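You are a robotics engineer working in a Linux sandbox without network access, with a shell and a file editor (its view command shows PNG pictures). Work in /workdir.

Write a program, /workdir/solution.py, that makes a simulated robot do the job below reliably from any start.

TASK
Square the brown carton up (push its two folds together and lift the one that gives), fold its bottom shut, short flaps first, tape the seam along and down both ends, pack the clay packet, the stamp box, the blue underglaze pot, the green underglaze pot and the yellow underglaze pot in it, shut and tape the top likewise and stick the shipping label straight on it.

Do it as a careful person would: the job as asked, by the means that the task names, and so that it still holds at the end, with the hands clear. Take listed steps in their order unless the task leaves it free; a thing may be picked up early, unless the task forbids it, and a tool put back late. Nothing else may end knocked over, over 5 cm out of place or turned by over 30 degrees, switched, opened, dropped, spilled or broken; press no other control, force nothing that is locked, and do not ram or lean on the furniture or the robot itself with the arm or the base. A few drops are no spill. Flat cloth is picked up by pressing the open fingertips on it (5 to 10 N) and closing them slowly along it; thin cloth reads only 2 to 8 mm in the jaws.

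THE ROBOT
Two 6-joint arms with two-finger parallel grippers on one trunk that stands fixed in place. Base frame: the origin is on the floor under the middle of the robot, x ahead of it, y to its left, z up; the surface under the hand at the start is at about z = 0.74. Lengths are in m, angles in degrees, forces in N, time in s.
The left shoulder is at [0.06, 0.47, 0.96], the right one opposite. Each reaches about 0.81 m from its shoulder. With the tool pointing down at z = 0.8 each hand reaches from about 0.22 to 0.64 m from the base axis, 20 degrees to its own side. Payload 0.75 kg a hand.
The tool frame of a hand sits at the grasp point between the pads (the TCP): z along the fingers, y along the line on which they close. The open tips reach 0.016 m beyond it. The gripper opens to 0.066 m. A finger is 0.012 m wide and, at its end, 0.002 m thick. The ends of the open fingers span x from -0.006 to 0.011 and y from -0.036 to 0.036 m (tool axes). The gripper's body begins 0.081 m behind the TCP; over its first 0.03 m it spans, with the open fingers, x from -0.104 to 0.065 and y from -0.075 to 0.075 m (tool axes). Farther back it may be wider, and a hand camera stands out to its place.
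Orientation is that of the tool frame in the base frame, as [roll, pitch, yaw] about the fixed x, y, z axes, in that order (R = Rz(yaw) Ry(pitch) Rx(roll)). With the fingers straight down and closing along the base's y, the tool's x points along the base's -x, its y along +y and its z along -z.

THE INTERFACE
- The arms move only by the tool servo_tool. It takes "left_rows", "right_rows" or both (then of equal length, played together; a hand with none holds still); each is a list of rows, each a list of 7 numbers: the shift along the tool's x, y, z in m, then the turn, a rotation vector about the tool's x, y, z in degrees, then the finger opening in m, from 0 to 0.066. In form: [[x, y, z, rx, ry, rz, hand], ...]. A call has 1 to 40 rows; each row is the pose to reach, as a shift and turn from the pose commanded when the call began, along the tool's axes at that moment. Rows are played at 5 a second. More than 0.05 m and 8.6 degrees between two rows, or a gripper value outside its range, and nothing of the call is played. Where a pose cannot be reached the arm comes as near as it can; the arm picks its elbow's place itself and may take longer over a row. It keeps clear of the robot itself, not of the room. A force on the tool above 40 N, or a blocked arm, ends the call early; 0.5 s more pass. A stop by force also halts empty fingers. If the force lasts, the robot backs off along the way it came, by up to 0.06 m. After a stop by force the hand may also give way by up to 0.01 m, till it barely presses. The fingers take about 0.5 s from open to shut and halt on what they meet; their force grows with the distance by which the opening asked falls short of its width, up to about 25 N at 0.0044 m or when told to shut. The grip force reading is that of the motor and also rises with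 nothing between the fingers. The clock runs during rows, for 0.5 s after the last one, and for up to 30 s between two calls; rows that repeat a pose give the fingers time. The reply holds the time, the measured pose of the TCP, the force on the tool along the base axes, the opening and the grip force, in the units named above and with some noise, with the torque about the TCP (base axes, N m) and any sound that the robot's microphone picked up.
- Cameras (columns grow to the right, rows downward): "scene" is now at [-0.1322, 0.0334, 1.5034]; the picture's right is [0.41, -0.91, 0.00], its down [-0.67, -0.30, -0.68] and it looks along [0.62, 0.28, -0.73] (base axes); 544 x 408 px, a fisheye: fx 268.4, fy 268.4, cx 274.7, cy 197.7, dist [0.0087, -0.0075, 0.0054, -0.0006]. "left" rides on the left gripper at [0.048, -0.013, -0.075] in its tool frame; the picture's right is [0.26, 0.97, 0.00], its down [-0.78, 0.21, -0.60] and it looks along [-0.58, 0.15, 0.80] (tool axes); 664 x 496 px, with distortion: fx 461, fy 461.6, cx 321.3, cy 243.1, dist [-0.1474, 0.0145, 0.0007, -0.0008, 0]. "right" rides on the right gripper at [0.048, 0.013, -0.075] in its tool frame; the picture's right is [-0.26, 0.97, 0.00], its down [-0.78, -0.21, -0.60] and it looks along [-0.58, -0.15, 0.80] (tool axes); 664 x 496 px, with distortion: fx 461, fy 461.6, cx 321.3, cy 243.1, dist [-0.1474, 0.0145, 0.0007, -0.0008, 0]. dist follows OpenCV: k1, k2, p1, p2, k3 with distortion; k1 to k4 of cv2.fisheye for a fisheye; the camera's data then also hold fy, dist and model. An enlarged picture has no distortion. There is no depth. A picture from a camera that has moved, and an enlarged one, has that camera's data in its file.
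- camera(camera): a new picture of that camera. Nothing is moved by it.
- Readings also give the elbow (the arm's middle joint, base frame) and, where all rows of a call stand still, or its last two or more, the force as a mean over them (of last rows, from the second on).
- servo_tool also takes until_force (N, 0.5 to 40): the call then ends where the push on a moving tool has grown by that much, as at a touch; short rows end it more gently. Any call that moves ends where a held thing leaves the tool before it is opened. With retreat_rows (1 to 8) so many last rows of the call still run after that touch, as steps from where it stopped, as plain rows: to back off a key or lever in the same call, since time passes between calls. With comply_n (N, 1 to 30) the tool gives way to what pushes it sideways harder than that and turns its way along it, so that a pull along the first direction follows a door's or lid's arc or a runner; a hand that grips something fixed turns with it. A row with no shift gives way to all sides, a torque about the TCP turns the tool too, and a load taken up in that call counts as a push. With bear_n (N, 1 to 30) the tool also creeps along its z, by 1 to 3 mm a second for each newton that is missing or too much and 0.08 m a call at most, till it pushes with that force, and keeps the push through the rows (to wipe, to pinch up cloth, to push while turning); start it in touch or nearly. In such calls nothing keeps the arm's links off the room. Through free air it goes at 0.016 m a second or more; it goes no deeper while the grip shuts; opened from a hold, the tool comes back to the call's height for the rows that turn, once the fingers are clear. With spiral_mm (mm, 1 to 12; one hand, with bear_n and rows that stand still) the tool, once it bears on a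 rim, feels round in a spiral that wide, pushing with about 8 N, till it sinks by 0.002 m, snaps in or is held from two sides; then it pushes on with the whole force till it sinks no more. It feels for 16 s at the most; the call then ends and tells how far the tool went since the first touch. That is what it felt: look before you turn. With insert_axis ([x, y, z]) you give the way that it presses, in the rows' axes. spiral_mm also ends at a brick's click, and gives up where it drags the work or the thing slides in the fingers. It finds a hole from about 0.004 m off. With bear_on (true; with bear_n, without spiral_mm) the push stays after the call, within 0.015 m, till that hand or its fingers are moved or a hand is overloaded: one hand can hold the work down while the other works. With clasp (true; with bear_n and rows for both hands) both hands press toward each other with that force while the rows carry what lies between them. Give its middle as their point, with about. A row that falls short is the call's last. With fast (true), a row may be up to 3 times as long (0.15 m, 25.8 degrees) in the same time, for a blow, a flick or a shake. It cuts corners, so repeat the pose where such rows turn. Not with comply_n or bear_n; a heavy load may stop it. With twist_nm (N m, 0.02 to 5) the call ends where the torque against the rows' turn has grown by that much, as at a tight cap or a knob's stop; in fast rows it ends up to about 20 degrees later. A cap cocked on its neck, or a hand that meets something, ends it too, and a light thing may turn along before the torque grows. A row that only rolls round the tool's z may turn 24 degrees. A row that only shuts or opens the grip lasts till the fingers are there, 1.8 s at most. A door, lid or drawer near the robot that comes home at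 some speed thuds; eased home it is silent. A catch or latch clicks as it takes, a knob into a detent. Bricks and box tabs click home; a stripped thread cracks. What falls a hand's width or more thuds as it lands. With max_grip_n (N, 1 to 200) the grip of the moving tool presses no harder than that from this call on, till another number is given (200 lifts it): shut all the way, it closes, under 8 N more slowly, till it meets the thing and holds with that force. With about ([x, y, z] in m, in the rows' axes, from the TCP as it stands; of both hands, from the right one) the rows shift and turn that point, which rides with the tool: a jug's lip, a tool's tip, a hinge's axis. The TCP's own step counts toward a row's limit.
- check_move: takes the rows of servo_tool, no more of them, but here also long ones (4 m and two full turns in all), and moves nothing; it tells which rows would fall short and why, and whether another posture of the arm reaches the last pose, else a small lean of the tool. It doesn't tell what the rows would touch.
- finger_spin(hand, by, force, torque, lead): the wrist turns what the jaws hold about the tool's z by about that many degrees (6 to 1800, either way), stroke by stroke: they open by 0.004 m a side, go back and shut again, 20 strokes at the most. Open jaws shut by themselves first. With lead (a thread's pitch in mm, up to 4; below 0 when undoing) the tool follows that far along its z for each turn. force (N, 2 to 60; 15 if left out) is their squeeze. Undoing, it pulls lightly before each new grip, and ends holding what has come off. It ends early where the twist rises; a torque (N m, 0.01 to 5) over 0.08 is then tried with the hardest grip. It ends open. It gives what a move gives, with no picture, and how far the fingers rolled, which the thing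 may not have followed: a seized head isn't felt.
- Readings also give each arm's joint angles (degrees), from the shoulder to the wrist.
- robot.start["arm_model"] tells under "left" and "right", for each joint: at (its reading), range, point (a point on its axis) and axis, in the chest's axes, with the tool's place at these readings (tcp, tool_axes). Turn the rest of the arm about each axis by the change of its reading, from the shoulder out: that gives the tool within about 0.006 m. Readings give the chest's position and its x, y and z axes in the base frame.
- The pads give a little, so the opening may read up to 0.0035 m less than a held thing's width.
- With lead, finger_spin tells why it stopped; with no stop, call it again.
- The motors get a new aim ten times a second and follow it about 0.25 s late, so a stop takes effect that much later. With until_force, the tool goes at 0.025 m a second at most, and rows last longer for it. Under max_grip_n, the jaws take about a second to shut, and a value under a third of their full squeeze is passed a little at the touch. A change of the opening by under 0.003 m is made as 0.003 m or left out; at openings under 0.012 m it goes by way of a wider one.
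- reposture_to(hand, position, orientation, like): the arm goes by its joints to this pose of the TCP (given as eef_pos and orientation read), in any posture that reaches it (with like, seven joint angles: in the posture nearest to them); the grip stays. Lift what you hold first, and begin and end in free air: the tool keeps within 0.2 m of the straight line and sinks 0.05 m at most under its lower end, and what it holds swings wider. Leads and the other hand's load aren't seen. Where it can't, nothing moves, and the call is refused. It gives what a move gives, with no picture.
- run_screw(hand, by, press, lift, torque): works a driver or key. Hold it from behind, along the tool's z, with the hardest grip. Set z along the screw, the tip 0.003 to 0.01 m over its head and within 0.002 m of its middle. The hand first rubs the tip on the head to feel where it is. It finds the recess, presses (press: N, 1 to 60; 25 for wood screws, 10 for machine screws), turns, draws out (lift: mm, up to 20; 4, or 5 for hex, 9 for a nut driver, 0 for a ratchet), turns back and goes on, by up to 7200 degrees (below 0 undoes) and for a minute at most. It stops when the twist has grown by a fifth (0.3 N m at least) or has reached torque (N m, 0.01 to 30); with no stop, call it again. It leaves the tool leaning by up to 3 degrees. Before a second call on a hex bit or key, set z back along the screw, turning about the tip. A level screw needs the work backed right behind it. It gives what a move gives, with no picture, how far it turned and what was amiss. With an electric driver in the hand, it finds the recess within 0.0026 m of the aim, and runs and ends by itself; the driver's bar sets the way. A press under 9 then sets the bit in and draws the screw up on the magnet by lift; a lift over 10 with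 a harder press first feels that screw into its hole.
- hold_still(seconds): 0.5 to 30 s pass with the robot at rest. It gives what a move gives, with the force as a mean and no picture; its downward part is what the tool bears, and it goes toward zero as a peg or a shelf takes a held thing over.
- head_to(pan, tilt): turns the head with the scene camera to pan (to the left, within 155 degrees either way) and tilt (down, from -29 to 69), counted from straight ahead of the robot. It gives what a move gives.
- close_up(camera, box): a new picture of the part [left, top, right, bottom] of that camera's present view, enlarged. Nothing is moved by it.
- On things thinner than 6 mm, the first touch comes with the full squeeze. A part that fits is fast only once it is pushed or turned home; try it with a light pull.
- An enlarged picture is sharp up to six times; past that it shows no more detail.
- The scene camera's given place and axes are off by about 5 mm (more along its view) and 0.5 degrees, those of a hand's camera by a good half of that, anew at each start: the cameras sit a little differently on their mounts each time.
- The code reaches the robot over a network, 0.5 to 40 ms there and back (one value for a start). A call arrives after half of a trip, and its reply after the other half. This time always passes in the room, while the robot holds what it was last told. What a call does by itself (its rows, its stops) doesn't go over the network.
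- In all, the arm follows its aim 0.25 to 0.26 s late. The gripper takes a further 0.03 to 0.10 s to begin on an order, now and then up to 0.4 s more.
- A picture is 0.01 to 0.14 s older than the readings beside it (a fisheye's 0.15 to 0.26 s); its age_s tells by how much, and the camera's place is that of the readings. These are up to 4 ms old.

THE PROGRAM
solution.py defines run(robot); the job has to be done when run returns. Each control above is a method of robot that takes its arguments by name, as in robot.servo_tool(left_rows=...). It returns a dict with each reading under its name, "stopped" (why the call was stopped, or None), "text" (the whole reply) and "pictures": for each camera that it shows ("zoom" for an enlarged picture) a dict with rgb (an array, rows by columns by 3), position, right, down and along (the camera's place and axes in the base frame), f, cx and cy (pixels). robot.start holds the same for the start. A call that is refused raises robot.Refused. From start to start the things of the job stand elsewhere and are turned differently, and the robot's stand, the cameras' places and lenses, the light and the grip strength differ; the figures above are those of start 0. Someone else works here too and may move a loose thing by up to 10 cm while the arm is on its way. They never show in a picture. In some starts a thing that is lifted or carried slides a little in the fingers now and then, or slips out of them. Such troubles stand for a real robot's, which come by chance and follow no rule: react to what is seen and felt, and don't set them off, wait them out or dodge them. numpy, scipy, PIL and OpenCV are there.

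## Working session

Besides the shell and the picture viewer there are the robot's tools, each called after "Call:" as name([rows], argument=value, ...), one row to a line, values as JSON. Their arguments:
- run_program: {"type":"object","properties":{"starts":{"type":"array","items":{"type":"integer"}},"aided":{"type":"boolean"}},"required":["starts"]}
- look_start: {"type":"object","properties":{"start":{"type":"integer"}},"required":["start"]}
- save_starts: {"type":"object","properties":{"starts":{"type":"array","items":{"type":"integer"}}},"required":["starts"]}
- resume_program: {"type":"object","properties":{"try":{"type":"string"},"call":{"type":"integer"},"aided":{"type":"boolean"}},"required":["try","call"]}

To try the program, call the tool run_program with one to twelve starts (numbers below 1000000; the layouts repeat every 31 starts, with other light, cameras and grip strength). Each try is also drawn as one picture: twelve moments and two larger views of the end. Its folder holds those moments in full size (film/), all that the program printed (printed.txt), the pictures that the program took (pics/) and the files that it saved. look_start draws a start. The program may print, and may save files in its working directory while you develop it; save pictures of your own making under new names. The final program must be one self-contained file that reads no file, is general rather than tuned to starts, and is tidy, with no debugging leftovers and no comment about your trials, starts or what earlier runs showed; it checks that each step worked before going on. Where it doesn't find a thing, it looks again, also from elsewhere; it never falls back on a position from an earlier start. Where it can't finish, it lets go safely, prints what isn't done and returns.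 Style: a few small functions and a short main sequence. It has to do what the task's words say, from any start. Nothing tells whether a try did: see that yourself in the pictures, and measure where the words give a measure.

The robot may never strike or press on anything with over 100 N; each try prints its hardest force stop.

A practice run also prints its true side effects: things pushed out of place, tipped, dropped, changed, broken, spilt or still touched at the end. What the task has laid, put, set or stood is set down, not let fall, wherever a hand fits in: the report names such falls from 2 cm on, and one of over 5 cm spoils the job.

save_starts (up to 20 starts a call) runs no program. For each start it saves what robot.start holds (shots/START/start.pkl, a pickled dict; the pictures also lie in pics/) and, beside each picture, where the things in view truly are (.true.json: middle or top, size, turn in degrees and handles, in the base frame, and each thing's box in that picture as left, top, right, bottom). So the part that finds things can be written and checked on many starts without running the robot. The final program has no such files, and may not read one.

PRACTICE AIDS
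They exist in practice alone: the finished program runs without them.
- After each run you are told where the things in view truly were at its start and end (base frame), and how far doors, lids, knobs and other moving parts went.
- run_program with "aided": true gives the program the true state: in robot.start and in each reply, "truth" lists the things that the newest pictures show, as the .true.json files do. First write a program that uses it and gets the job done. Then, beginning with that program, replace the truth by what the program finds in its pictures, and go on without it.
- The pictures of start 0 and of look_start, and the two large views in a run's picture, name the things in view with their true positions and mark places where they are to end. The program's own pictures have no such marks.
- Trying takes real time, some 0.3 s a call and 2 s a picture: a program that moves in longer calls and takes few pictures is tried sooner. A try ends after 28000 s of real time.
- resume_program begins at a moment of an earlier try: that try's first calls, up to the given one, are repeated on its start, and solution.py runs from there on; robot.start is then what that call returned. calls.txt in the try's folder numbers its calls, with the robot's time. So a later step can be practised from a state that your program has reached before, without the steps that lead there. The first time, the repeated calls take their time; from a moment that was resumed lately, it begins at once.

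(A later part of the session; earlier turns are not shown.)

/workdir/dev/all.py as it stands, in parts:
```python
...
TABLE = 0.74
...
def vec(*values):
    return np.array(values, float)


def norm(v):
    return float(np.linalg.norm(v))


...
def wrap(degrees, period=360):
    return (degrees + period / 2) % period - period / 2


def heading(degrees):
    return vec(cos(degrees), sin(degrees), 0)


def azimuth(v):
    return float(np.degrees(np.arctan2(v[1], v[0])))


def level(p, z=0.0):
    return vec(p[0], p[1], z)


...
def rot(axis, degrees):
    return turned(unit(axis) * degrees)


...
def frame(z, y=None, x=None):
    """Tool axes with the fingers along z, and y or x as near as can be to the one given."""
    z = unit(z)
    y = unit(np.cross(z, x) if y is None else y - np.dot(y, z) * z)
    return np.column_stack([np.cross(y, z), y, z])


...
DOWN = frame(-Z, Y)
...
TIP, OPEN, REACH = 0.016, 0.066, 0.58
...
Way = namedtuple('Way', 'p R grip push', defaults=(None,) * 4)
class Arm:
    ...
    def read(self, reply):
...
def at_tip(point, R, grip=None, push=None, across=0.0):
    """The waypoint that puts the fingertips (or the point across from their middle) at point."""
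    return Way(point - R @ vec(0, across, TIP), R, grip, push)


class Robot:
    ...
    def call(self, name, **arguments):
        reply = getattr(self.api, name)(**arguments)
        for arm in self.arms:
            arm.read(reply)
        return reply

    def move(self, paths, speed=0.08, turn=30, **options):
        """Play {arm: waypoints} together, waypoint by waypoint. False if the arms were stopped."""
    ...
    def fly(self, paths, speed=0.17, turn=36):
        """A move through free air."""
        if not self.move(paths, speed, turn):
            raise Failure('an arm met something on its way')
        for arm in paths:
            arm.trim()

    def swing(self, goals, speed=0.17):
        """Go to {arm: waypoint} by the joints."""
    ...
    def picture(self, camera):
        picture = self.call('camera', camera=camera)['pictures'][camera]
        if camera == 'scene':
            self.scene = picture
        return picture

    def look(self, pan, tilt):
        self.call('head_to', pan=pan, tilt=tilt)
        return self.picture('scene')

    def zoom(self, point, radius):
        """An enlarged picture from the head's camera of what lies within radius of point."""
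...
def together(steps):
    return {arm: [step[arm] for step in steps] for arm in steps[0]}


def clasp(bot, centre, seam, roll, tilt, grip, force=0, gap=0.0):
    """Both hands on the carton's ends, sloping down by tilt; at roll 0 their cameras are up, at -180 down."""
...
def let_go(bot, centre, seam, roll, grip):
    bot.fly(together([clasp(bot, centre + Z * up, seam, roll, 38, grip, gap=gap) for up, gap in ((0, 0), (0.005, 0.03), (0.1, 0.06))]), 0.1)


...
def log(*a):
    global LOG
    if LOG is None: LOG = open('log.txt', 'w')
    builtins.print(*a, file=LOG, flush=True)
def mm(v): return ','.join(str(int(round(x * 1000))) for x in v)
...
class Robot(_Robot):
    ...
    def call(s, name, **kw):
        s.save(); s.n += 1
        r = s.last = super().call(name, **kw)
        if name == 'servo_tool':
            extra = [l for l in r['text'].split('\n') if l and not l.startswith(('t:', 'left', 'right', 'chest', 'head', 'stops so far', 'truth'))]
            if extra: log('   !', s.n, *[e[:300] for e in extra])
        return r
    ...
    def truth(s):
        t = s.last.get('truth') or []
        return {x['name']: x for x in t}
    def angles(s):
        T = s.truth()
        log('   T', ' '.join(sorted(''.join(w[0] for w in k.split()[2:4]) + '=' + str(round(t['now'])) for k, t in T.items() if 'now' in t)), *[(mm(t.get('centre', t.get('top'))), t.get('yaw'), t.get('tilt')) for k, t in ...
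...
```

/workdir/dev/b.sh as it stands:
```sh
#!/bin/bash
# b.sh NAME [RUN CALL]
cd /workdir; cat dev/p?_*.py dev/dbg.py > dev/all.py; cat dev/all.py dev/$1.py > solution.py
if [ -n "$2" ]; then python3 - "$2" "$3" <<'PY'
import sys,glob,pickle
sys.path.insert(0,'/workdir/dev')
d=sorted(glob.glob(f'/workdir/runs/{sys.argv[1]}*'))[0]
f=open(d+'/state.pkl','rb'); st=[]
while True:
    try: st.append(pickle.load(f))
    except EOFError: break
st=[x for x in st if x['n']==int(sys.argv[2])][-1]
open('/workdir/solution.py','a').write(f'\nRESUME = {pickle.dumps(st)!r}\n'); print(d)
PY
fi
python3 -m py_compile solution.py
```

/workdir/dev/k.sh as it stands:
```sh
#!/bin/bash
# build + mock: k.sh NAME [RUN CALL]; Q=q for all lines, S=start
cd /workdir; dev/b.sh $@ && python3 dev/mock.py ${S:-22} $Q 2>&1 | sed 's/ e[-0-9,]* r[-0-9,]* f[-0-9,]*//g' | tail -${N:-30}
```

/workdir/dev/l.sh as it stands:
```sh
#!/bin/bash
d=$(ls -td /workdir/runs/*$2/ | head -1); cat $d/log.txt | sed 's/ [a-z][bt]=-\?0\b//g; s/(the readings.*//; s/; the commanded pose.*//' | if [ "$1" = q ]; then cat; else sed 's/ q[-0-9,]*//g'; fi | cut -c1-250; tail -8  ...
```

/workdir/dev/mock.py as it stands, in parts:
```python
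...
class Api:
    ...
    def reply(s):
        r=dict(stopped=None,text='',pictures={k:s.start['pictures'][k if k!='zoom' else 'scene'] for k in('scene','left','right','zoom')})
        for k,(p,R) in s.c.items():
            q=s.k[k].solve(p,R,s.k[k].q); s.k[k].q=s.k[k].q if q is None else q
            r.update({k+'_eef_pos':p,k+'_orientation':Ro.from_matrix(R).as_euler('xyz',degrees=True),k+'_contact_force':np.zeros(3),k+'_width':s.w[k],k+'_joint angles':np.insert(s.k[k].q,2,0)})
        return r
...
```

```bash
cd /workdir; dev/l.sh | sed 's/ lb=94//; s/ rb=94//'; python3 dev/m.py - 4 400 zoom
```

```text
122 L p368,69,895 e-1,-3,-4 r0,0,0 f-1,6,-3 w50 | R p388,-187,897 e-3,5,-2 r0,0,1 f0,-6,-3 w50 |
   T bb=89 bw=92 lw=88 rw=88 ('271,-65,871', -85.0, 90) ('347,-58,921', -85.0, None)
124 L p368,68,924 e0,-4,-1 r0,-1,0 f3,4,-2 w50 | R p388,-187,924 e-3,5,-2 r0,0,1 f1,-7,2 w50 |
   T bb=89 bw=92 fb=90 lw=88 rw=88 ('270,-66,873', -85.0, 90) ('347,-60,923', -85.0, None)
126 L p360,59,956 e-9,-12,3 r0,-1,-2 f1,-1,3 w50 | R p380,-176,952 e-12,15,0 r0,0,2 f0,0,2 w50 |
   T bb=89 bw=92 fb=90 lw=88 rw=88 ('269,-70,871', -85.0, 90) ('345,-63,921', -85.0, None)
128 L p359,57,981 e-9,-12,1 r0,0,-2 f1,0,2 w50 | R p380,-174,979 e-11,15,-1 r0,0,2 f0,1,2 w50 |
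   T bb=89 bw=92 fb=90 lw=88 rw=88 ('269,-70,871', -85.0, 90) ('345,-63,921', -85.0, None)
130 L p359,58,979 e-10,-11,-1 r0,0,-2 f1,0,1 w50 | R p380,-175,978 e-11,14,-2 r0,1,2 f0,0,1 w50 |
   T bb=89 bw=92 fb=90 lw=88 rw=88 ('269,-70,871', -85.0, 90) ('345,-63,921', -85.0, None)
132 L p359,58,979 e-10,-11,-1 r0,0,-1 f1,-1,0 w50 | R p380,-175,978 e-11,14,-2 r0,0,2 f1,0,1 w50 |
   T bb=89 bw=92 fb=90 lw=88 rw=88 ('269,-70,871', -85.0, 90) ('345,-63,921', -85.0, None)
/workdir/runs/049_start22 8
```

View /workdir/tmp/m.png

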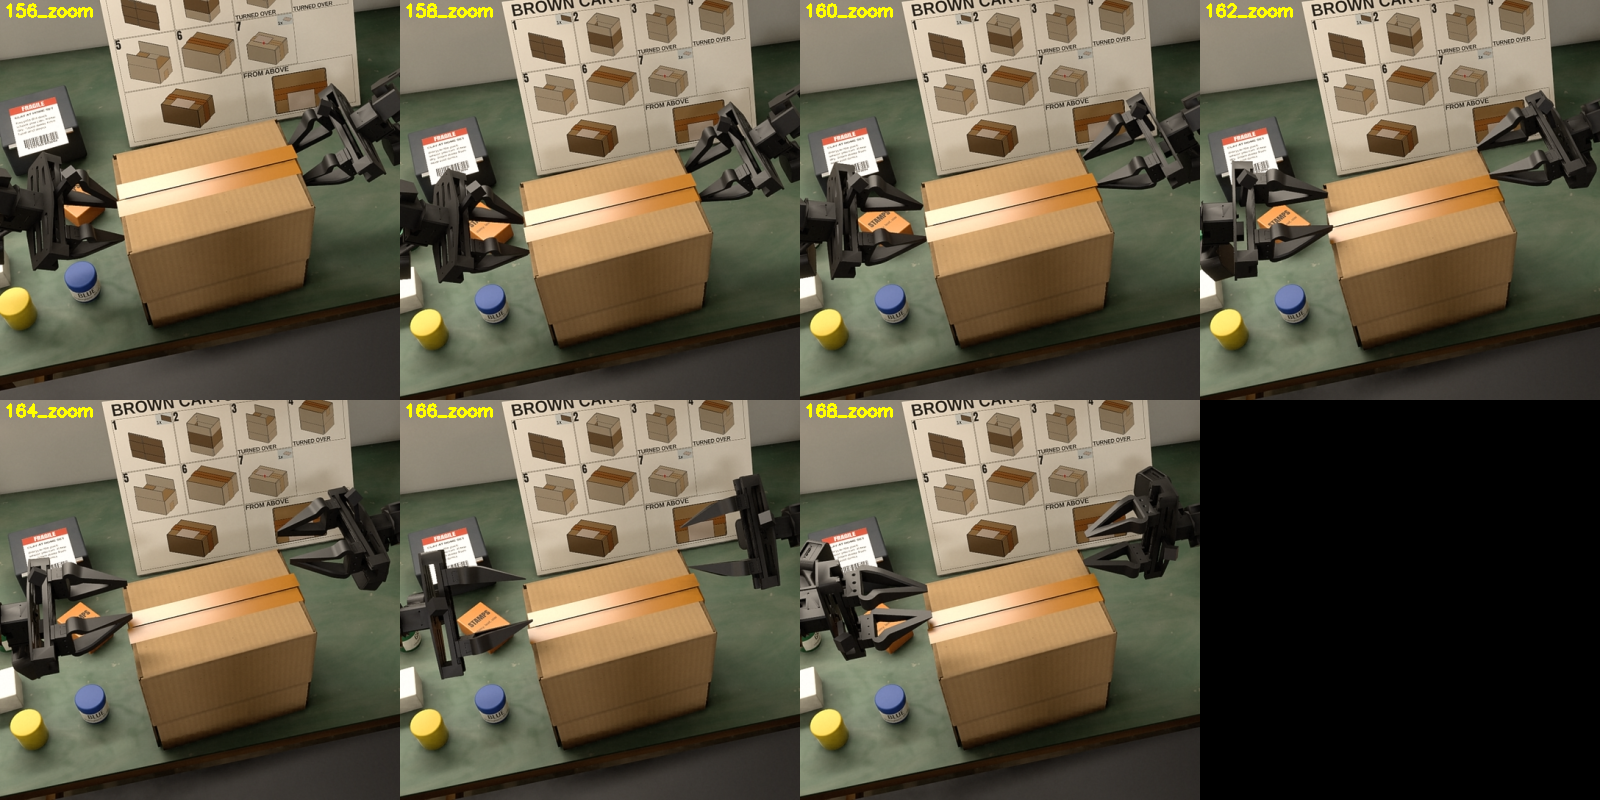

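```bash
cd /workdir; cat > dev/e12.py <<'E'
def main(b):
    L,R=b.arms; b.look(-12,48); start=vec(.377,-.06,.859); air=level(start,.98); F=18
    b.move(clasp(b,start,95,0,38,.05,F))
    for c,ro,ti in((start+Z*.03,0,38),(air,0,0),(air,-45,0),(air,-90,0),(air,-135,0),(air,-180,0),(level(air,.852),-180,38),(level(air,.804),-180,38)):
        if not b.move(clasp(b,c,95,ro,ti,.05,F)): return
        b.zoom(start+Z*.05,.25); b.angles()
        if abs(L.p[1]-R.p[1])<.235: return
    let_go(b,level(air,.812),95,-180,.05); b.picture('scene'); b.angles()
E
dev/k.sh e12 048 118
```

```text
/workdir/runs/048_start22
```

Call:
resume_program(try="048_start22", call=118, aided=true)

```text
start 22: the program ran to its end; ended at 252 s after 7 calls; force stops 0; side effects: none; picture: runs/050_start22/film.png
truly, at the start (base frame, m): brown carton middle [0.429, -0.042, 0.742], turned -90.0 degrees; clay packet middle [0.393, 0.279, 0.759], turned 7.0 degrees; brown carton inside top [0.38, -0.042, 0.818], turned -90.0 degrees; stamp box middle [0.492, 0.137, 0.756], turned -51.0 degrees; blue underglaze pot middle [0.34, 0.128, 0.763], turned -78.0 degrees; green underglaze pot middle [0.501, 0.263, 0.763], turned 10.0 degrees; yellow underglaze pot middle [0.318, 0.215, 0.763], turned 116.0 degrees; shipping label middle [0.613, 0.182, 0.815], turned -79.0 degrees; brown carton left bottom flap middle [0.339, -0.007, 0.748], turned to 0.0 degrees (shut 90.0, open 0.0); brown carton front bottom flap middle [0.335, -0.042, 0.742], turned to 0.0 degrees (shut 90.0, open 0.0); label feeder middle [0.639, 0.186, 0.777], turned -79.0 degrees; brown carton left wall middle [0.429, -0.007, 0.748], turned to 2.0 degrees (shut 90.0, open 0.0); brown carton back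 bottom flap middle [0.335, -0.192, 0.751], turned to 0.0 degrees (shut 90.0, open 0.0); brown carton left top flap middle [0.519, -0.007, 0.748], turned to 0.0 degrees (shut 90.0, open 0.0); brown carton back wall middle [0.429, -0.192, 0.751], turned to 178.0 degrees (shut 90.0, open 0.0); middle mould piece middle [0.5, 0.579, 0.779], turned -85.0 degrees
truly, at the end (base frame, m): brown carton middle [0.262, -0.075, 0.871], turned -84.0 degrees; clay packet middle [0.393, 0.279, 0.759], turned 7.0 degrees; brown carton inside top [0.338, -0.066, 0.921], turned -84.0 degrees; stamp box middle [0.492, 0.137, 0.756], turned -51.0 degrees; blue underglaze pot middle [0.34, 0.128, 0.763], turned -78.0 degrees; green underglaze pot middle [0.501, 0.263, 0.763], turned 10.0 degrees; yellow underglaze pot middle [0.318, 0.215, 0.763], turned 116.0 degrees; shipping label middle [0.613, 0.182, 0.815], turned -79.0 degrees; brown carton left bottom flap middle [0.329, 0.005, 0.92], turned to 94.1 degrees (shut 90.0, open 0.0); brown carton right bottom flap middle [0.348, -0.141, 0.921], turned to 93.7 degrees (shut 90.0, open 0.0); brown carton left wall middle [0.326, 0.043, 0.871], turned to 88.4 degrees (shut 90.0, open 0.0); brown carton right wall middle [0.351, -0.179, 0.871], turned to 88.4 degrees (shut 90.0, open 0.0); brown carton back bottom flap middle [0.377, -0.066, 0.928], turned to 88.6 degrees (shut 90.0, open 0.0); brown carton front bottom flap middle [0.3, -0.071, 0.927], turned to 90.5 degrees (shut 90.0, open 0.0); brown carton back wall middle [0.415, -0.061, 0.871], turned to 91.6 degrees (shut 90.0, open 0.0); brown carton left top flap middle [0.326, 0.043, 0.782], turned to 0.0 degrees (shut 90.0, open 0.0)
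truly, parts that move: brown carton left bottom flap turns from 90 (shut) to 0 (open) degrees: 0 at the start, 0 to 94.4 on the way, 94.1 at the end; brown carton front bottom flap turns from 90 (shut) to 0 (open) degrees: 0 at the start, 0 to 90.5 on the way, 90.5 at the end; brown carton left wall turns from 90 (shut) to 0 (open) degrees: 2 at the start, 2 to 88.4 on the way, 88.4 at the end; brown carton back bottom flap turns from 90 (shut) to 0 (open) degrees: 0 at the start, 0 to 88.6 on the way, 88.6 at the end; brown carton left top flap turns from 90 (shut) to 0 (open) degrees: 0 at the start, 0 to 0.1 on the way, 0 at the end; brown carton back wall turns from 90 (shut) to 0 (open) degrees: 178 at the start, 91.6 to 178 on the way, 91.6 at the end; brown carton right wall turns from 90 (shut) to 0 (open) degrees: 88.4 at the start, 88.4 to 88.4 on the way, 88.4 at the end; brown carton right top flap turns from 90 (shut) to 0 (open) degrees: -0 at the start, -0 to -0 on the way, -0 at the end
```

```bash
cd /workdir; dev/l.sh | sed 's/ lb=94//; s/ rb=94//'; python3 dev/m.py - 4 400 zoom
```

```text
121 L p369,67,870 e4,-5,1 r0,-1,0 f4,11,-2 w50 | R p388,-188,868 e0,4,-1 r0,0,1 f7,-14,-3 w50 |
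122 L p366,70,896 e0,-3,-3 r0,0,0 f-2,16,-3 w50 | R p386,-187,896 e-2,6,-2 r0,0,1 f1,-16,-3 w50 |
   T bb=89 bw=92 lw=88 rw=88 ('271,-65,873', -85.0, 90) ('348,-58,922', -85.0, None)
124 L p344,47,984 e-22,-22,4 r0,-1,-3 f0,-1,2 w50 | R p364,-161,980 e-24,28,0 r0,0,5 f0,1,2 w50 |
   T bb=89 bw=92 fb=90 lw=88 rw=88 ('262,-75,871', -84.0, 90) ('338,-66,921', -84.0, None)
/workdir/runs/050_start22 4
```

View /workdir/tmp/m.png

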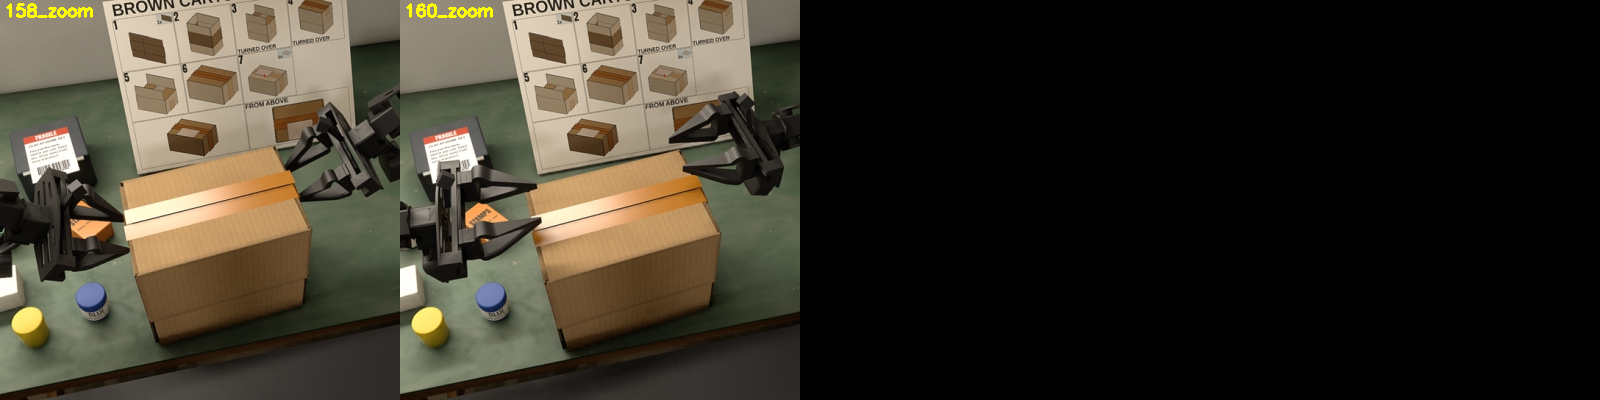

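```bash
cd /workdir; cat > dev/e12.py <<'E'
def main(b):
    L,R=b.arms; b.look(-12,48); b.quiet=True
    def now():
        b.picture('scene'); T=b.truth()['brown carton inside']; return level(T['top'],.86),T['yaw']+180
    def h(): T=b.truth(); return [round(T[k].get('top',T[k].get('centre'))[2]*1000) for k in('brown carton inside','brown carton')if k in T],mm([L.p[2],R.p[2]]),b.last['t']
    def corner(c,az,tilt,w,F=0,gap=0):
        d=heading(az-34.7); out={}
        for a in b.arms:
            o=d*a.sign; Rr=rot(np.cross(o,Z),tilt)@frame(-o,x=Z); out[a]=at_tip(c+o*(.1383-w/2+gap),Rr,w,-o*F)
        return out
    for name,f in(('38',lambda c,az,F=0,gap=0:clasp(b,c,az,0,38,.05,F,gap)),('0',lambda c,az,F=0,gap=0:clasp(b,c,az,0,0,.05,F,gap)),('shut',lambda c,az,F=0,gap=0:clasp(b,c,az,0,0,.001,F,gap)),
                  ('-10',lambda c,az,F=0,gap=0:clasp(b,c+Z*.01,az,0,-4,.05,F,gap)),('corner',lambda c,az,F=0,gap=0:corner(c,az,0,.04,F,gap))):
        c,az=now(); 
        if name=='corner': b.fly({a:Way(a.goal.p+Y*a.sign*.05) for a in b.arms}); b.swing(f(c,az,0,.06))
        b.fly(f(c,az,0,.03)); b.move(f(c,az,15),.05); b.picture('scene'); log(name,h(),L,R)
        b.move(f(c+Z*.03,az,15),.15); log('  ',h()); 
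        for k in range(2): b.call('hold_still',seconds=1); log('  ',h())
        b.zoom(c,.2); b.move(f(c,az,15),.1); b.fly(f(c,az,0,.03))
E
dev/k.sh e12 048 117
```

```text
/workdir/runs/048_start22
Traceback (most recent call last):
  File "/workdir/dev/mock.py", line 34, in <module>
    g['run'](Api())
    ~~~~~~~~^^^^^^^
  File "/workdir/solution.py", line 598, in run
    try: main(b)
         ~~~~^^^
  File "/workdir/solution.py", line 614, in main
    c,az=now();
         ~~~^^
  File "/workdir/solution.py", line 605, in now
    b.picture('scene'); T=b.truth()['brown carton inside']; return level(T['top'],.86),T['yaw']+180
                          ~~~~~~~~~^^^^^^^^^^^^^^^^^^^^^^^
KeyError: 'brown carton inside'
```

Call:
resume_program(try="048_start22", call=117, aided=true)

```text
start 22: the program crashed; ended at 249 s after 6 calls; force stops 0; side effects: carton right is still touched; carton left is still touched; picture: runs/051_start22/film.png
truly, at the start (base frame, m): brown carton middle [0.429, -0.042, 0.742], turned -90.0 degrees; clay packet middle [0.393, 0.279, 0.759], turned 7.0 degrees; brown carton inside top [0.38, -0.042, 0.818], turned -90.0 degrees; stamp box middle [0.492, 0.137, 0.756], turned -51.0 degrees; blue underglaze pot middle [0.34, 0.128, 0.763], turned -78.0 degrees; green underglaze pot middle [0.501, 0.263, 0.763], turned 10.0 degrees; yellow underglaze pot middle [0.318, 0.215, 0.763], turned 116.0 degrees; shipping label middle [0.613, 0.182, 0.815], turned -79.0 degrees; brown carton left bottom flap middle [0.339, -0.007, 0.748], turned to 0.0 degrees (shut 90.0, open 0.0); brown carton front bottom flap middle [0.335, -0.042, 0.742], turned to 0.0 degrees (shut 90.0, open 0.0); label feeder middle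 [0.639, 0.186, 0.777], turned -79.0 degrees; brown carton left wall middle [0.429, -0.007, 0.748], turned to 2.0 degrees (shut 90.0, open 0.0); brown carton back bottom flap middle [0.335, -0.192, 0.751], turned to 0.0 degrees (shut 90.0, open 0.0); brown carton left top flap middle [0.519, -0.007, 0.748], turned to 0.0 degrees (shut 90.0, open 0.0); brown carton back wall middle [0.429, -0.192, 0.751], turned to 178.0 degrees (shut 90.0, open 0.0); middle mould piece middle [0.5, 0.579, 0.779], turned -85.0 degrees
truly, at the end (base frame, m): brown carton middle [0.277, -0.071, 0.871], turned -78.0 degrees; clay packet middle [0.393, 0.279, 0.759], turned 7.0 degrees; brown carton inside top [0.352, -0.055, 0.921], turned -78.0 degrees; stamp box middle [0.492, 0.137, 0.756], turned -51.0 degrees; blue underglaze pot middle [0.34, 0.128, 0.763], turned -78.0 degrees; green underglaze pot middle [0.501, 0.263, 0.763], turned 10.0 degrees; yellow underglaze pot middle [0.318, 0.215, 0.763], turned 116.0 degrees; shipping label middle [0.613, 0.182, 0.815], turned -79.0 degrees; brown carton right wall middle [0.376, -0.166, 0.871], turned to 88.4 degrees (shut 90.0, open 0.0); brown carton left wall middle [0.329, 0.052, 0.871], turned to 88.4 degrees (shut 90.0, open 0.0); brown carton right bottom flap middle [0.369, -0.129, 0.921], turned to 94.1 degrees (shut 90.0, open 0.0); brown carton left bottom flap middle [0.336, 0.015, 0.92], turned to 94.4 degrees (shut 90.0, open 0.0); brown carton right top flap middle [0.376, -0.167, 0.782], turned to -0.0 degrees (shut 90.0, open 0.0); brown carton back bottom flap middle [0.391, -0.051, 0.928], turned to 88.6 degrees (shut 90.0, open 0.0); brown carton front bottom flap middle [0.315, -0.063, 0.927], turned to 90.5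 degrees (shut 90.0, open 0.0); brown carton back wall middle [0.428, -0.043, 0.871], turned to 91.6 degrees (shut 90.0, open 0.0)
truly, parts that move: brown carton left bottom flap turns from 90 (shut) to 0 (open) degrees: 0 at the start, 0 to 94.4 on the way, 94.4 at the end; brown carton front bottom flap turns from 90 (shut) to 0 (open) degrees: 0 at the start, 0 to 90.5 on the way, 90.5 at the end; brown carton left wall turns from 90 (shut) to 0 (open) degrees: 2 at the start, 2 to 88.6 on the way, 88.4 at the end; brown carton back bottom flap turns from 90 (shut) to 0 (open) degrees: 0 at the start, 0 to 88.7 on the way, 88.6 at the end; brown carton left top flap turns from 90 (shut) to 0 (open) degrees: 0 at the start, 0 to 0.1 on the way, 0.1 at the end; brown carton back wall turns from 90 (shut) to 0 (open) degrees: 178 at the start, 91.4 to 178 on the way, 91.6 at the end; brown carton right bottom flap turns from 90 (shut) to 0 (open) degrees: 94.3 at the start, 94.1 to 94.3 on the way, 94.1 at the end; brown carton right wall turns from 90 (shut) to 0 (open) degrees: 88.5 at the start, 88.3 to 88.6 on the way, 88.4 at the end
Traceback (most recent call last):
  File "solution.py", line 598, in run
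    try: main(b)
         ~~~~^^^
  File "solution.py", line 616, in main
    b.fly(f(c,az,0,.03)); b.move(f(c,az,15),.05); b.picture('scene'); log(name,h(),L,R)
                                                                               ~^^
  File "solution.py", line 606, in h
    def h(): T=b.truth(); return [round(T[k].get('top',T[k].get('centre'))[2]*1000) for k in('brown carton inside','brown carton')if k in T],mm([L.p[2],R.p[2]]),b.last['t']
                                                                                                                                                                 ~~~~~~^^^^^
KeyError: 't'
```

```bash
cd /workdir; dev/l.sh | sed 's/ lb=94//; s/ rb=94//'; python3 dev/m.py - 5 320 zoom
```

```text
         ~~~~^^^
  File "solution.py", line 616, in main
    b.fly(f(c,az,0,.03)); b.move(f(c,az,15),.05); b.picture('scene'); log(name,h(),L,R)
                                                                               ~^^
  File "solution.py", line 606, in h
    def h(): T=b.truth(); return [round(T[k].get('top',T[k].get('centre'))[2]*1000) for k in('brown carton inside','brown carton')if k in T],mm([L.p[2],R.p[2]]),b.last['t']
                                                                                                                                                                 ~~~~~~^^^^^
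KeyError: 't'cat: /workdir/runs/051_start22//log.txt: No such file or directory
Traceback (most recent call last):
  File "/workdir/dev/m.py", line 22, in <module>
    H=max(i.shape[0] for i in ims)
ValueError: max() iterable argument is empty
```

View /workdir/tmp/m.png

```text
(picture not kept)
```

```bash
cd /workdir; sed -i "s/b.last\['t'\]/b.last.get('t')/" dev/e12.py; cat > dev/fake.txt <<'E'
E
python3 - <<'E'
s=open('/workdir/dev/mock.py').read()
s=s.replace("        for k,(p,R) in s.c.items():\n            q=","        r['truth']=[dict(name='brown carton inside',top=[.38,-.06,.92],yaw=-float(os.environ.get('YAW',80)))]\n        for k,(p,R) in s.c.items():\n            q=",1)
open('/workdir/dev/mock.py','w').write(s)
E
rm dev/fake.txt; dev/k.sh e12 048 117
```

```text
/workdir/runs/048_start22
```

Call:
resume_program(try="048_start22", call=117, aided=true)

```text
start 22: the program ran to its end; ended at 258 s after 14 calls; force stops 1, the hardest at 43 N; side effects: set yellow is still touched; set yellow does not stay where it was left; picture: runs/052_start22/film.png
truly, at the start (base frame, m): brown carton middle [0.429, -0.042, 0.742], turned -90.0 degrees; clay packet middle [0.393, 0.279, 0.759], turned 7.0 degrees; brown carton inside top [0.38, -0.042, 0.818], turned -90.0 degrees; stamp box middle [0.492, 0.137, 0.756], turned -51.0 degrees; blue underglaze pot middle [0.34, 0.128, 0.763], turned -78.0 degrees; green underglaze pot middle [0.501, 0.263, 0.763], turned 10.0 degrees; yellow underglaze pot middle [0.318, 0.215, 0.763], turned 116.0 degrees; shipping label middle [0.613, 0.182, 0.815], turned -79.0 degrees; brown carton left bottom flap middle [0.339, -0.007, 0.748], turned to 0.0 degrees (shut 90.0, open 0.0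); brown carton front bottom flap middle [0.335, -0.042, 0.742], turned to 0.0 degrees (shut 90.0, open 0.0); label feeder middle [0.639, 0.186, 0.777], turned -79.0 degrees; brown carton left wall middle [0.429, -0.007, 0.748], turned to 2.0 degrees (shut 90.0, open 0.0); brown carton back bottom flap middle [0.335, -0.192, 0.751], turned to 0.0 degrees (shut 90.0, open 0.0); brown carton left top flap middle [0.519, -0.007, 0.748], turned to 0.0 degrees (shut 90.0, open 0.0); brown carton back wall middle [0.429, -0.192, 0.751], turned to 178.0 degrees (shut 90.0, open 0.0); middle mould piece middle [0.5, 0.579, 0.779], turned -85.0 degrees
truly, at the end (base frame, m): brown carton middle [0.278, -0.073, 0.871], turned -77.0 degrees; clay packet middle [0.393, 0.279, 0.759], turned 7.0 degrees; brown carton inside top [0.353, -0.056, 0.921], turned -77.0 degrees; stamp box middle [0.492, 0.137, 0.756], turned -51.0 degrees; blue underglaze pot middle [0.34, 0.128, 0.763], turned -78.0 degrees; green underglaze pot middle [0.501, 0.263, 0.763], turned 10.0 degrees; yellow underglaze pot middle [0.338, 0.187, 0.765], turned 119.0 degrees; shipping label middle [0.613, 0.182, 0.815], turned -79.0 degrees; brown carton left wall middle [0.329, 0.051, 0.871], turned to 88.4 degrees (shut 90.0, open 0.0); brown carton right wall middle [0.379, -0.167, 0.871], turned to 88.4 degrees (shut 90.0, open 0.0); brown carton left bottom flap middle [0.337, 0.014, 0.92], turned to 94.3 degrees (shut 90.0, open 0.0); brown carton right top flap middle [0.378, -0.167, 0.782], turned to -0.0 degrees (shut 90.0, open 0.0); brown carton right bottom flap middle [0.371, -0.13, 0.921], turned to 94.0 degrees (shut 90.0, open 0.0); brown carton left top flap middle [0.329, 0.051, 0.782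], turned to 0.1 degrees (shut 90.0, open 0.0); brown carton front bottom flap middle [0.316, -0.064, 0.927], turned to 90.5 degrees (shut 90.0, open 0.0); brown carton back bottom flap middle [0.392, -0.051, 0.928], turned to 88.6 degrees (shut 90.0, open 0.0)
truly, parts that move: brown carton left bottom flap turns from 90 (shut) to 0 (open) degrees: 0 at the start, 0 to 94.4 on the way, 94.3 at the end; brown carton front bottom flap turns from 90 (shut) to 0 (open) degrees: 0 at the start, 0 to 90.5 on the way, 90.5 at the end; brown carton left wall turns from 90 (shut) to 0 (open) degrees: 2 at the start, 2 to 88.4 on the way, 88.4 at the end; brown carton back bottom flap turns from 90 (shut) to 0 (open) degrees: 0 at the start, 0 to 88.6 on the way, 88.6 at the end; brown carton left top flap turns from 90 (shut) to 0 (open) degrees: 0 at the start, 0 to 0.1 on the way, 0.1 at the end; brown carton back wall turns from 90 (shut) to 0 (open) degrees: 178 at the start, 91.6 to 178 on the way, 91.6 at the end; brown carton right wall turns from 90 (shut) to 0 (open) degrees: 88.4 at the start, 88.4 to 88.4 on the way, 88.4 at the end; brown carton right bottom flap turns from 90 (shut) to 0 (open) degrees: 94.1 at the start, 94 to 94.1 on the way, 94 at the end
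```

```bash
cd /workdir; dev/l.sh | sed 's/ lb=94//; s/ rb=94//'; python3 dev/m.py - 5 320 zoom
```

```text
38 ([921, 871], '872,870', None) L p325,65,872 e0,-3,2 r0,0,0 f-6,17,2 w50 | R p375,-185,870 e-5,7,0 r0,0,1 f-2,-13,1 w50 |
   ([921, 872], '898,897', 250.4)
   ([921, 872], '900,898', 251.9)
   ([921, 871], '900,898', 253.4)
   ! 131 stopped in row 6 (left hand): the force on the tool passed its limit at 43 N 
131 L p328,93,892 e0,0,0 r0,0,0 f2,-1,1 w50 | R p390,-212,858 e0,0,0 r0,0,0 f4,1,-4 w50 |
FAILURE an arm met something on its way [('main', 616), ('fly', 243)]
/workdir/runs/052_start22 5
```

View /workdir/tmp/m.png

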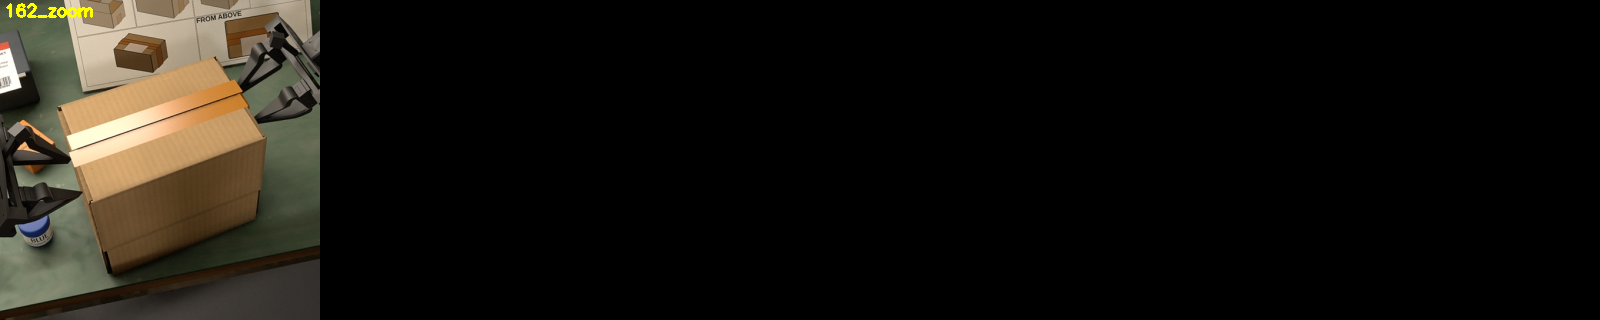

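```bash
cd /workdir; cat > dev/e12.py <<'E'
def main(b):
    L,R=b.arms; b.look(-12,48); b.quiet=True
    def now():
        b.picture('scene'); T=b.truth()['brown carton inside']; return level(T['top'],.872),T['yaw']+180
    def h(): T=b.truth(); return [round(T[k].get('top',T[k].get('centre'))[2]*1000) for k in('brown carton inside','brown carton')if k in T],mm([L.p[2],R.p[2]]),b.last.get('t')
    def corner(c,az,tilt,w,F=0,gap=0):
        d=heading(az-34.7); out={}
        for a in b.arms:
            o=d*a.sign; Rr=rot(np.cross(o,Z),tilt)@frame(-o,x=-Z); out[a]=at_tip(c+o*(.1383-w/2+gap),Rr,w,-o*F)
        return out
    c,az=now(); b.fly(together([clasp(b,c+Z*.1,az,r,20,.05,0,.04) for r in(0,-90,-180)]))
    for name,f in(('25',lambda c,az,F=0,gap=0:clasp(b,c,az,-180,25,.05,F,gap)),('0',lambda c,az,F=0,gap=0:clasp(b,c,az,-180,0,.05,F,gap)),('shut',lambda c,az,F=0,gap=0:clasp(b,c,az,-180,0,.001,F,gap)),
                  ('corner',lambda c,az,F=0,gap=0:corner(c,az,10,.04,F,gap))):
        c,az=now(); 
        if name=='corner': b.fly({a:Way(a.goal.p+Y*a.sign*.03) for a in b.arms}); b.fly(f(c,az,0,.05))
        b.fly(f(c,az,0,.03)); b.move(f(c,az,15),.05); b.picture('scene'); log(name,h(),L,R)
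        b.move(f(c+Z*.03,az,15),.15); log('  ',h()); 
        for k in range(2): b.call('hold_still',seconds=1); log('  ',h())
        b.zoom(c,.2); b.move(f(c,az,15),.1); b.fly(f(c,az,0,.03))
E
dev/k.sh e12 048 117
```

```text
/workdir/runs/048_start22
   ! jump 154 right 3 7,32,136,103,82,-167 10,29,144,-68,-80,8
   ! wrist right min q5 79 step 175
```

Call:
resume_program(try="048_start22", call=117, aided=true)

```text
start 22: the program ran to its end; ended at 291 s after 46 calls; force stops 0; side effects: none; picture: runs/053_start22/film.png
truly, at the start (base frame, m): brown carton middle [0.429, -0.042, 0.742], turned -90.0 degrees; clay packet middle [0.393, 0.279, 0.759], turned 7.0 degrees; brown carton inside top [0.38, -0.042, 0.818], turned -90.0 degrees; stamp box middle [0.492, 0.137, 0.756], turned -51.0 degrees; blue underglaze pot middle [0.34, 0.128, 0.763], turned -78.0 degrees; green underglaze pot middle [0.501, 0.263, 0.763], turned 10.0 degrees; yellow underglaze pot middle [0.318, 0.215, 0.763], turned 116.0 degrees; shipping label middle [0.613, 0.182, 0.815], turned -79.0 degrees; brown carton left bottom flap middle [0.339, -0.007, 0.748], turned to 0.0 degrees (shut 90.0, open 0.0); brown carton front bottom flap middle [0.335, -0.042, 0.742], turned to 0.0 degrees (shut 90.0, open 0.0); label feeder middle [0.639, 0.186, 0.777], turned -79.0 degrees; brown carton left wall middle [0.429, -0.007, 0.748], turned to 2.0 degrees (shut 90.0, open 0.0); brown carton back bottom flap middle [0.335, -0.192, 0.751], turned to 0.0 degrees (shut 90.0, open 0.0); brown carton left top flap middle [0.519, -0.007, 0.748], turned to 0.0 degrees (shut 90.0, open 0.0); brown carton back wall middle [0.429, -0.192, 0.751], turned to 178.0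 degrees (shut 90.0, open 0.0); middle mould piece middle [0.5, 0.579, 0.779], turned -85.0 degrees
truly, at the end (base frame, m): brown carton middle [0.278, -0.067, 0.871], turned -76.0 degrees; clay packet middle [0.393, 0.279, 0.759], turned 7.0 degrees; brown carton inside top [0.353, -0.049, 0.921], turned -76.0 degrees; stamp box middle [0.492, 0.137, 0.756], turned -51.0 degrees; blue underglaze pot middle [0.34, 0.128, 0.763], turned -78.0 degrees; yellow underglaze pot middle [0.318, 0.215, 0.763], turned 116.0 degrees; shipping label middle [0.613, 0.182, 0.815], turned -79.0 degrees; brown carton right wall middle [0.38, -0.159, 0.871], turned to 88.4 degrees (shut 90.0, open 0.0); brown carton left wall middle [0.327, 0.058, 0.871], turned to 88.4 degrees (shut 90.0, open 0.0); brown carton right bottom flap middle [0.372, -0.122, 0.921], turned to 94.0 degrees (shut 90.0, open 0.0); brown carton left top flap middle [0.327, 0.058, 0.782], turned to 0.1 degrees (shut 90.0, open 0.0); brown carton left bottom flap middle [0.335, 0.021, 0.92], turned to 94.1 degrees (shut 90.0, open 0.0); brown carton right top flap middle [0.38, -0.16, 0.782], turned to -0.0 degrees (shut 90.0, open 0.0); brown carton back wall middle [0.429, -0.035, 0.871], turned to 91.6 degrees (shut 90.0, open 0.0); brown carton back bottom flap middle [0.392, -0.044, 0.928], turned to 88.5 degrees (shut 90.0, open 0.0); brown carton front bottom flap middle [0.316, -0.058, 0.927], turned to 90.4 degrees (shut 90.0, open 0.0)
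truly, parts that move: brown carton left bottom flap turns from 90 (shut) to 0 (open) degrees: 0 at the start, 0 to 94.4 on the way, 94.1 at the end; brown carton front bottom flap turns from 90 (shut) to 0 (open) degrees: 0 at the start, 0 to 90.5 on the way, 90.4 at the end; brown carton left wall turns from 90 (shut) to 0 (open) degrees: 2 at the start, 2 to 88.4 on the way, 88.4 at the end; brown carton back bottom flap turns from 90 (shut) to 0 (open) degrees: 0 at the start, 0 to 88.6 on the way, 88.5 at the end; brown carton left top flap turns from 90 (shut) to 0 (open) degrees: 0 at the start, 0 to 0.1 on the way, 0.1 at the end; brown carton back wall turns from 90 (shut) to 0 (open) degrees: 178 at the start, 91.6 to 178 on the way, 91.6 at the end; brown carton right wall turns from 90 (shut) to 0 (open) degrees: 88.4 at the start, 88.4 to 88.4 on the way, 88.4 at the end; brown carton right bottom flap turns from 90 (shut) to 0 (open) degrees: 94.1 at the start, 94 to 94.1 on the way, 94 at the end
```

```bash
cd /workdir; dev/l.sh | sed 's/ lb=94//; s/ rb=94//'; python3 dev/m.py - 4 400 zoom
```

```text
25 ([921, 871], '881,877', None) L p324,61,881 e-2,-4,2 r0,0,0 f-6,16,2 w50 | R p373,-183,877 e-7,7,-2 r0,0,1 f-2,-13,2 w50 |
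   ([921, 872], '908,905', 257.3)
   ([921, 872], '908,905', 258.8)
   ([921, 871], '909,905', 260.3)
   ! jump 133 left 3 40,31,135,141,73,-171 40,36,134,-38,-82,6
0 ([921, 871], '878,872', None) L p324,68,878 e0,-1,6 r-1,-1,0 f-8,26,8 w50 | R p379,-181,872 e-3,3,0 r0,0,1 f6,-18,0 w50 |
   ([946, 897], '900,900', 266.6)
   ([947, 897], '900,900', 268.1)
   ([947, 897], '900,900', 269.6)
shut ([921, 871], '877,871', None) L p320,70,877 e-5,-3,5 r0,-1,-1 f-8,20,6 w0 | R p382,-176,871 e-1,3,-1 r0,0,0 f4,-16,1 w0 |
   ([946, 897], '899,899', 275.8)
   ([947, 897], '900,900', 277.3)
   ([947, 898], '900,900', 278.8)
   ! jump 154 right 3 10,30,141,106,81,-171 15,27,150,-62,-80,4
corner ([921, 871], '876,879', None) L p403,92,876 e3,16,1 r0,0,-1 f-4,2,2 w40 | R p304,-208,879 e-1,-34,4 r1,1,4 f1,0,-5 w40 |
   ([921, 871], '902,913', 286.1)
   ([921, 871], '902,914', 287.6)
   ([921, 871], '902,914', 289.1)
/workdir/runs/053_start22 4
```

View /workdir/tmp/m.png

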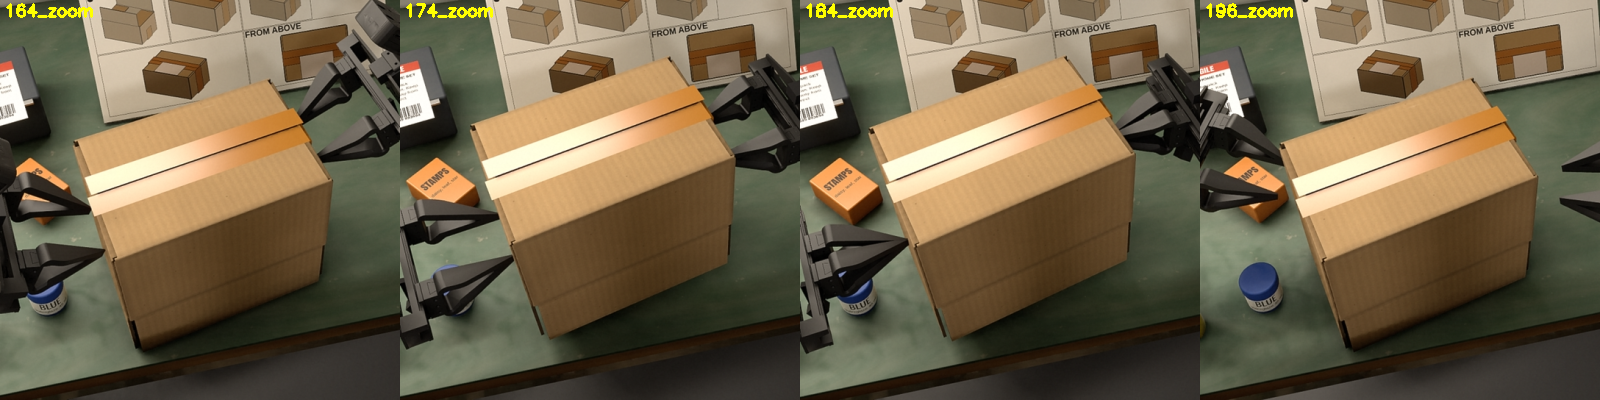

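```bash
cd /workdir
cat > dev/p5_items.py <<'E'


# ---------------------------------------------------------------- the goods

# Width (between the jaws), length and height.
GOODS = {'clay packet': (0.052, 0.085, 0.038), 'stamp box': (0.05, 0.075, 0.032),
         'blue pot': (0.042, 0.042, 0.046), 'green pot': (0.042, 0.042, 0.046), 'yellow pot': (0.042, 0.042, 0.046)}
GRASP_HEIGHT, CARRY_HEIGHT = 0.033, 0.12

# Where one of the goods stands, and the direction of its width.
Place = namedtuple('Place', 'p yaw')


def upright(arm, point, yaw, grip=None):
    """The hand straight down at point, closing along yaw, its camera the way that suits the wrist."""
    toward = azimuth(point - arm.shoulder)
    return Way(point, frame(-Z, heading(toward + 90 + wrap(yaw - toward - 90, 180))), grip)


def pick(bot, name, place):
    left = bot.left
    way = upright(left, level(place.p, TABLE + GRASP_HEIGHT), place.yaw, OPEN)
    bot.swing({left: way._replace(p=level(way.p, TABLE + CARRY_HEIGHT))})
    bot.fly({left: way._replace(p=way.p + Z * 0.04)}, 0.1)
    bot.fly({left: way}, 0.06)
    bot.move({left: [Way(grip=0)] * 6}, max_grip_n=18)
    log('   grip', name, left.width)
    bot.fly({left: Way(level(way.p, TABLE + CARRY_HEIGHT))}, 0.1)


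def set_down(bot, name, way):
    left = bot.left
    bot.fly({left: way._replace(p=way.p + Z * 0.03)}, 0.1)
    bot.move({left: way._replace(p=way.p - Z * 0.003)}, 0.04)
    bot.move({left: [Way(grip=min(OPEN, GOODS[name][0] + 0.012))] * 3}, max_grip_n=200)


def park(bot, name, place, spot):
    left = bot.left
    pick(bot, name, place)
    way = upright(left, level(spot, TABLE + GRASP_HEIGHT), 90)
    bot.swing({left: way._replace(p=level(spot, TABLE + CARRY_HEIGHT))})
    set_down(bot, name, way)
    bot.fly({left: Way(level(spot, TABLE + CARRY_HEIGHT))}, 0.1)
E
cat > dev/p2_moves.py <<'E'


# ---------------------------------------------------------------- moving the upright carton

LENGTH, WIDTH, HEIGHT, FLAP, BOARD = 0.22, 0.15, 0.104, 0.075, 0.0035
DIAGONAL, SLANT = 0.1383, 34.7
CLASP_DEPTH = 0.066

# The upright carton: the middle of its upper rim, the way along the seam (to the left) and the way across it.
Box = namedtuple('Box', 'top t s')


def box_at(top, degrees):
    return Box(top, heading(degrees), heading(degrees - 90))


def together(steps):
    return {arm: [step[arm] for step in steps] for arm in steps[0]}


def clasp(bot, centre, direction, roll, force=0, gap=0.0, tilt=6):
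    """The open jaws astride two opposite corners; at roll 0 the cameras are up, at -180 down."""
    ways = {}
    for arm in bot.arms:
        out = heading(direction) * arm.sign
        R = rot(np.cross(out, Z), tilt) @ rot(heading(direction), roll) @ frame(-out, x=Z)
        ways[arm] = at_tip(centre + out * (DIAGONAL - 0.02 + gap), R, 0.04, -out * force)
    return ways
E
cat >> dev/dbg.py <<'E'
def true_goods(b):
    b.picture('scene'); out={}
    for k,t in b.truth().items():
        n=k.replace(' underglaze','')
        if n in GOODS: out[n]=Place(np.array(t['centre']),t['yaw'] if 'pot' not in n else 90)
    return out
def true_box(b,z=None):
    b.picture('scene'); T=b.truth(); t=T.get('brown carton inside')
    if t is None: log('   no inside'); return b.mem.get('box') and Box(*b.mem['box'])
    box=box_at(level(t['top'],z or t['top'][2]),110+wrap(t['yaw']-110,180)); b.mem['box']=tuple(box); log('   box',mm(box.top),round(azimuth(box.t))); return box
E
cat > dev/e12.py <<'E'
def main(b):
    L,R=b.arms; b.look(-12,48); b.quiet=True
    b.swing({L:Way(vec(.3,.47,1.05),DOWN),R:Way(vec(.3,-.4,1.05),DOWN)})
    slots=[vec(x,y,0) for y in(.45,.36) for x in(.5,.39,.28)]
    G=true_goods(b)
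    for (n,p),s in zip(sorted(G.items(),key=lambda k:-k[1].p[1]),slots): park(b,n,p,s)
    b.swing({L:Way(vec(.22,.3,1.1),DOWN)}); log({k:(mm(v.p),v.yaw) for k,v in true_goods(b).items()}); b.zoom(vec(.4,.4,.76),.25)
    box=true_box(b,.93); c=box.top-Z*CLASP_DEPTH; d=azimuth(box.t)-SLANT; air=vec(.38,-.04,.99); end=level(air,TABLE+CLASP_DEPTH); F=15; b.quiet=False
    b.swing(clasp(b,c+Z*.08,d,0,0,.07)); b.fly(clasp(b,c,d,0,0,.05)); b.move(clasp(b,c,d,0,F),.04); b.zoom(c,.25); b.angles()
    for p,dd,ro in((c+Z*.04,d,0),(air,105,0),(air,105,-90),(air,105,-180),(end+Z*.03,105,-180),(end,105,-180)):
        if not b.move(clasp(b,p,dd,ro,F)): return
        b.zoom(c+Z*.03,.28); b.angles()
        if norm(L.p-R.p)<.235: return
    b.fly(together([clasp(b,end,105,-180),clasp(b,end+Z*.01,105,-180,0,.05),clasp(b,end+Z*.12,105,-180,0,.07,30)]),.1); true_box(b); b.angles()
E
python3 - <<'E'
s=open('/workdir/dev/mock.py').read()
s=s.replace("yaw=-float(os.environ.get('YAW',80)))]","yaw=-float(os.environ.get('YAW',39)))]+[dict(name=n,centre=c,yaw=y) for n,c,y in(('clay packet',[.393,.279,.759],7),('stamp box',[.492,.137,.756],-51),('blue pot',[.34,.128,.763],0),('green pot',[.5,.263,.763],0),('yellow pot',[.318,.215,.763],0))]")
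open('/workdir/dev/mock.py','w').write(s)
E
Q=q dev/k.sh e12 048 108
```

```text
/workdir/runs/048_start22
167 L p322,139,934 w40 q34,14,143,137,65,16 | R p441,-257,944 w40 q3,35,99,77,95,45 |
168 L p328,112,867 w40 q38,33,136,143,76,6 | R p431,-234,864 w40 q6,45,99,78,91,34 |
169 L p335,53,875 w40 q45,34,126,147,69,10 | R p390,-159,871 w40 q17,43,102,84,87,35 |
171 L p332,56,919 w40 q45,26,129,145,64,14 | R p389,-160,911 w40 q17,37,103,83,88,40 |
```

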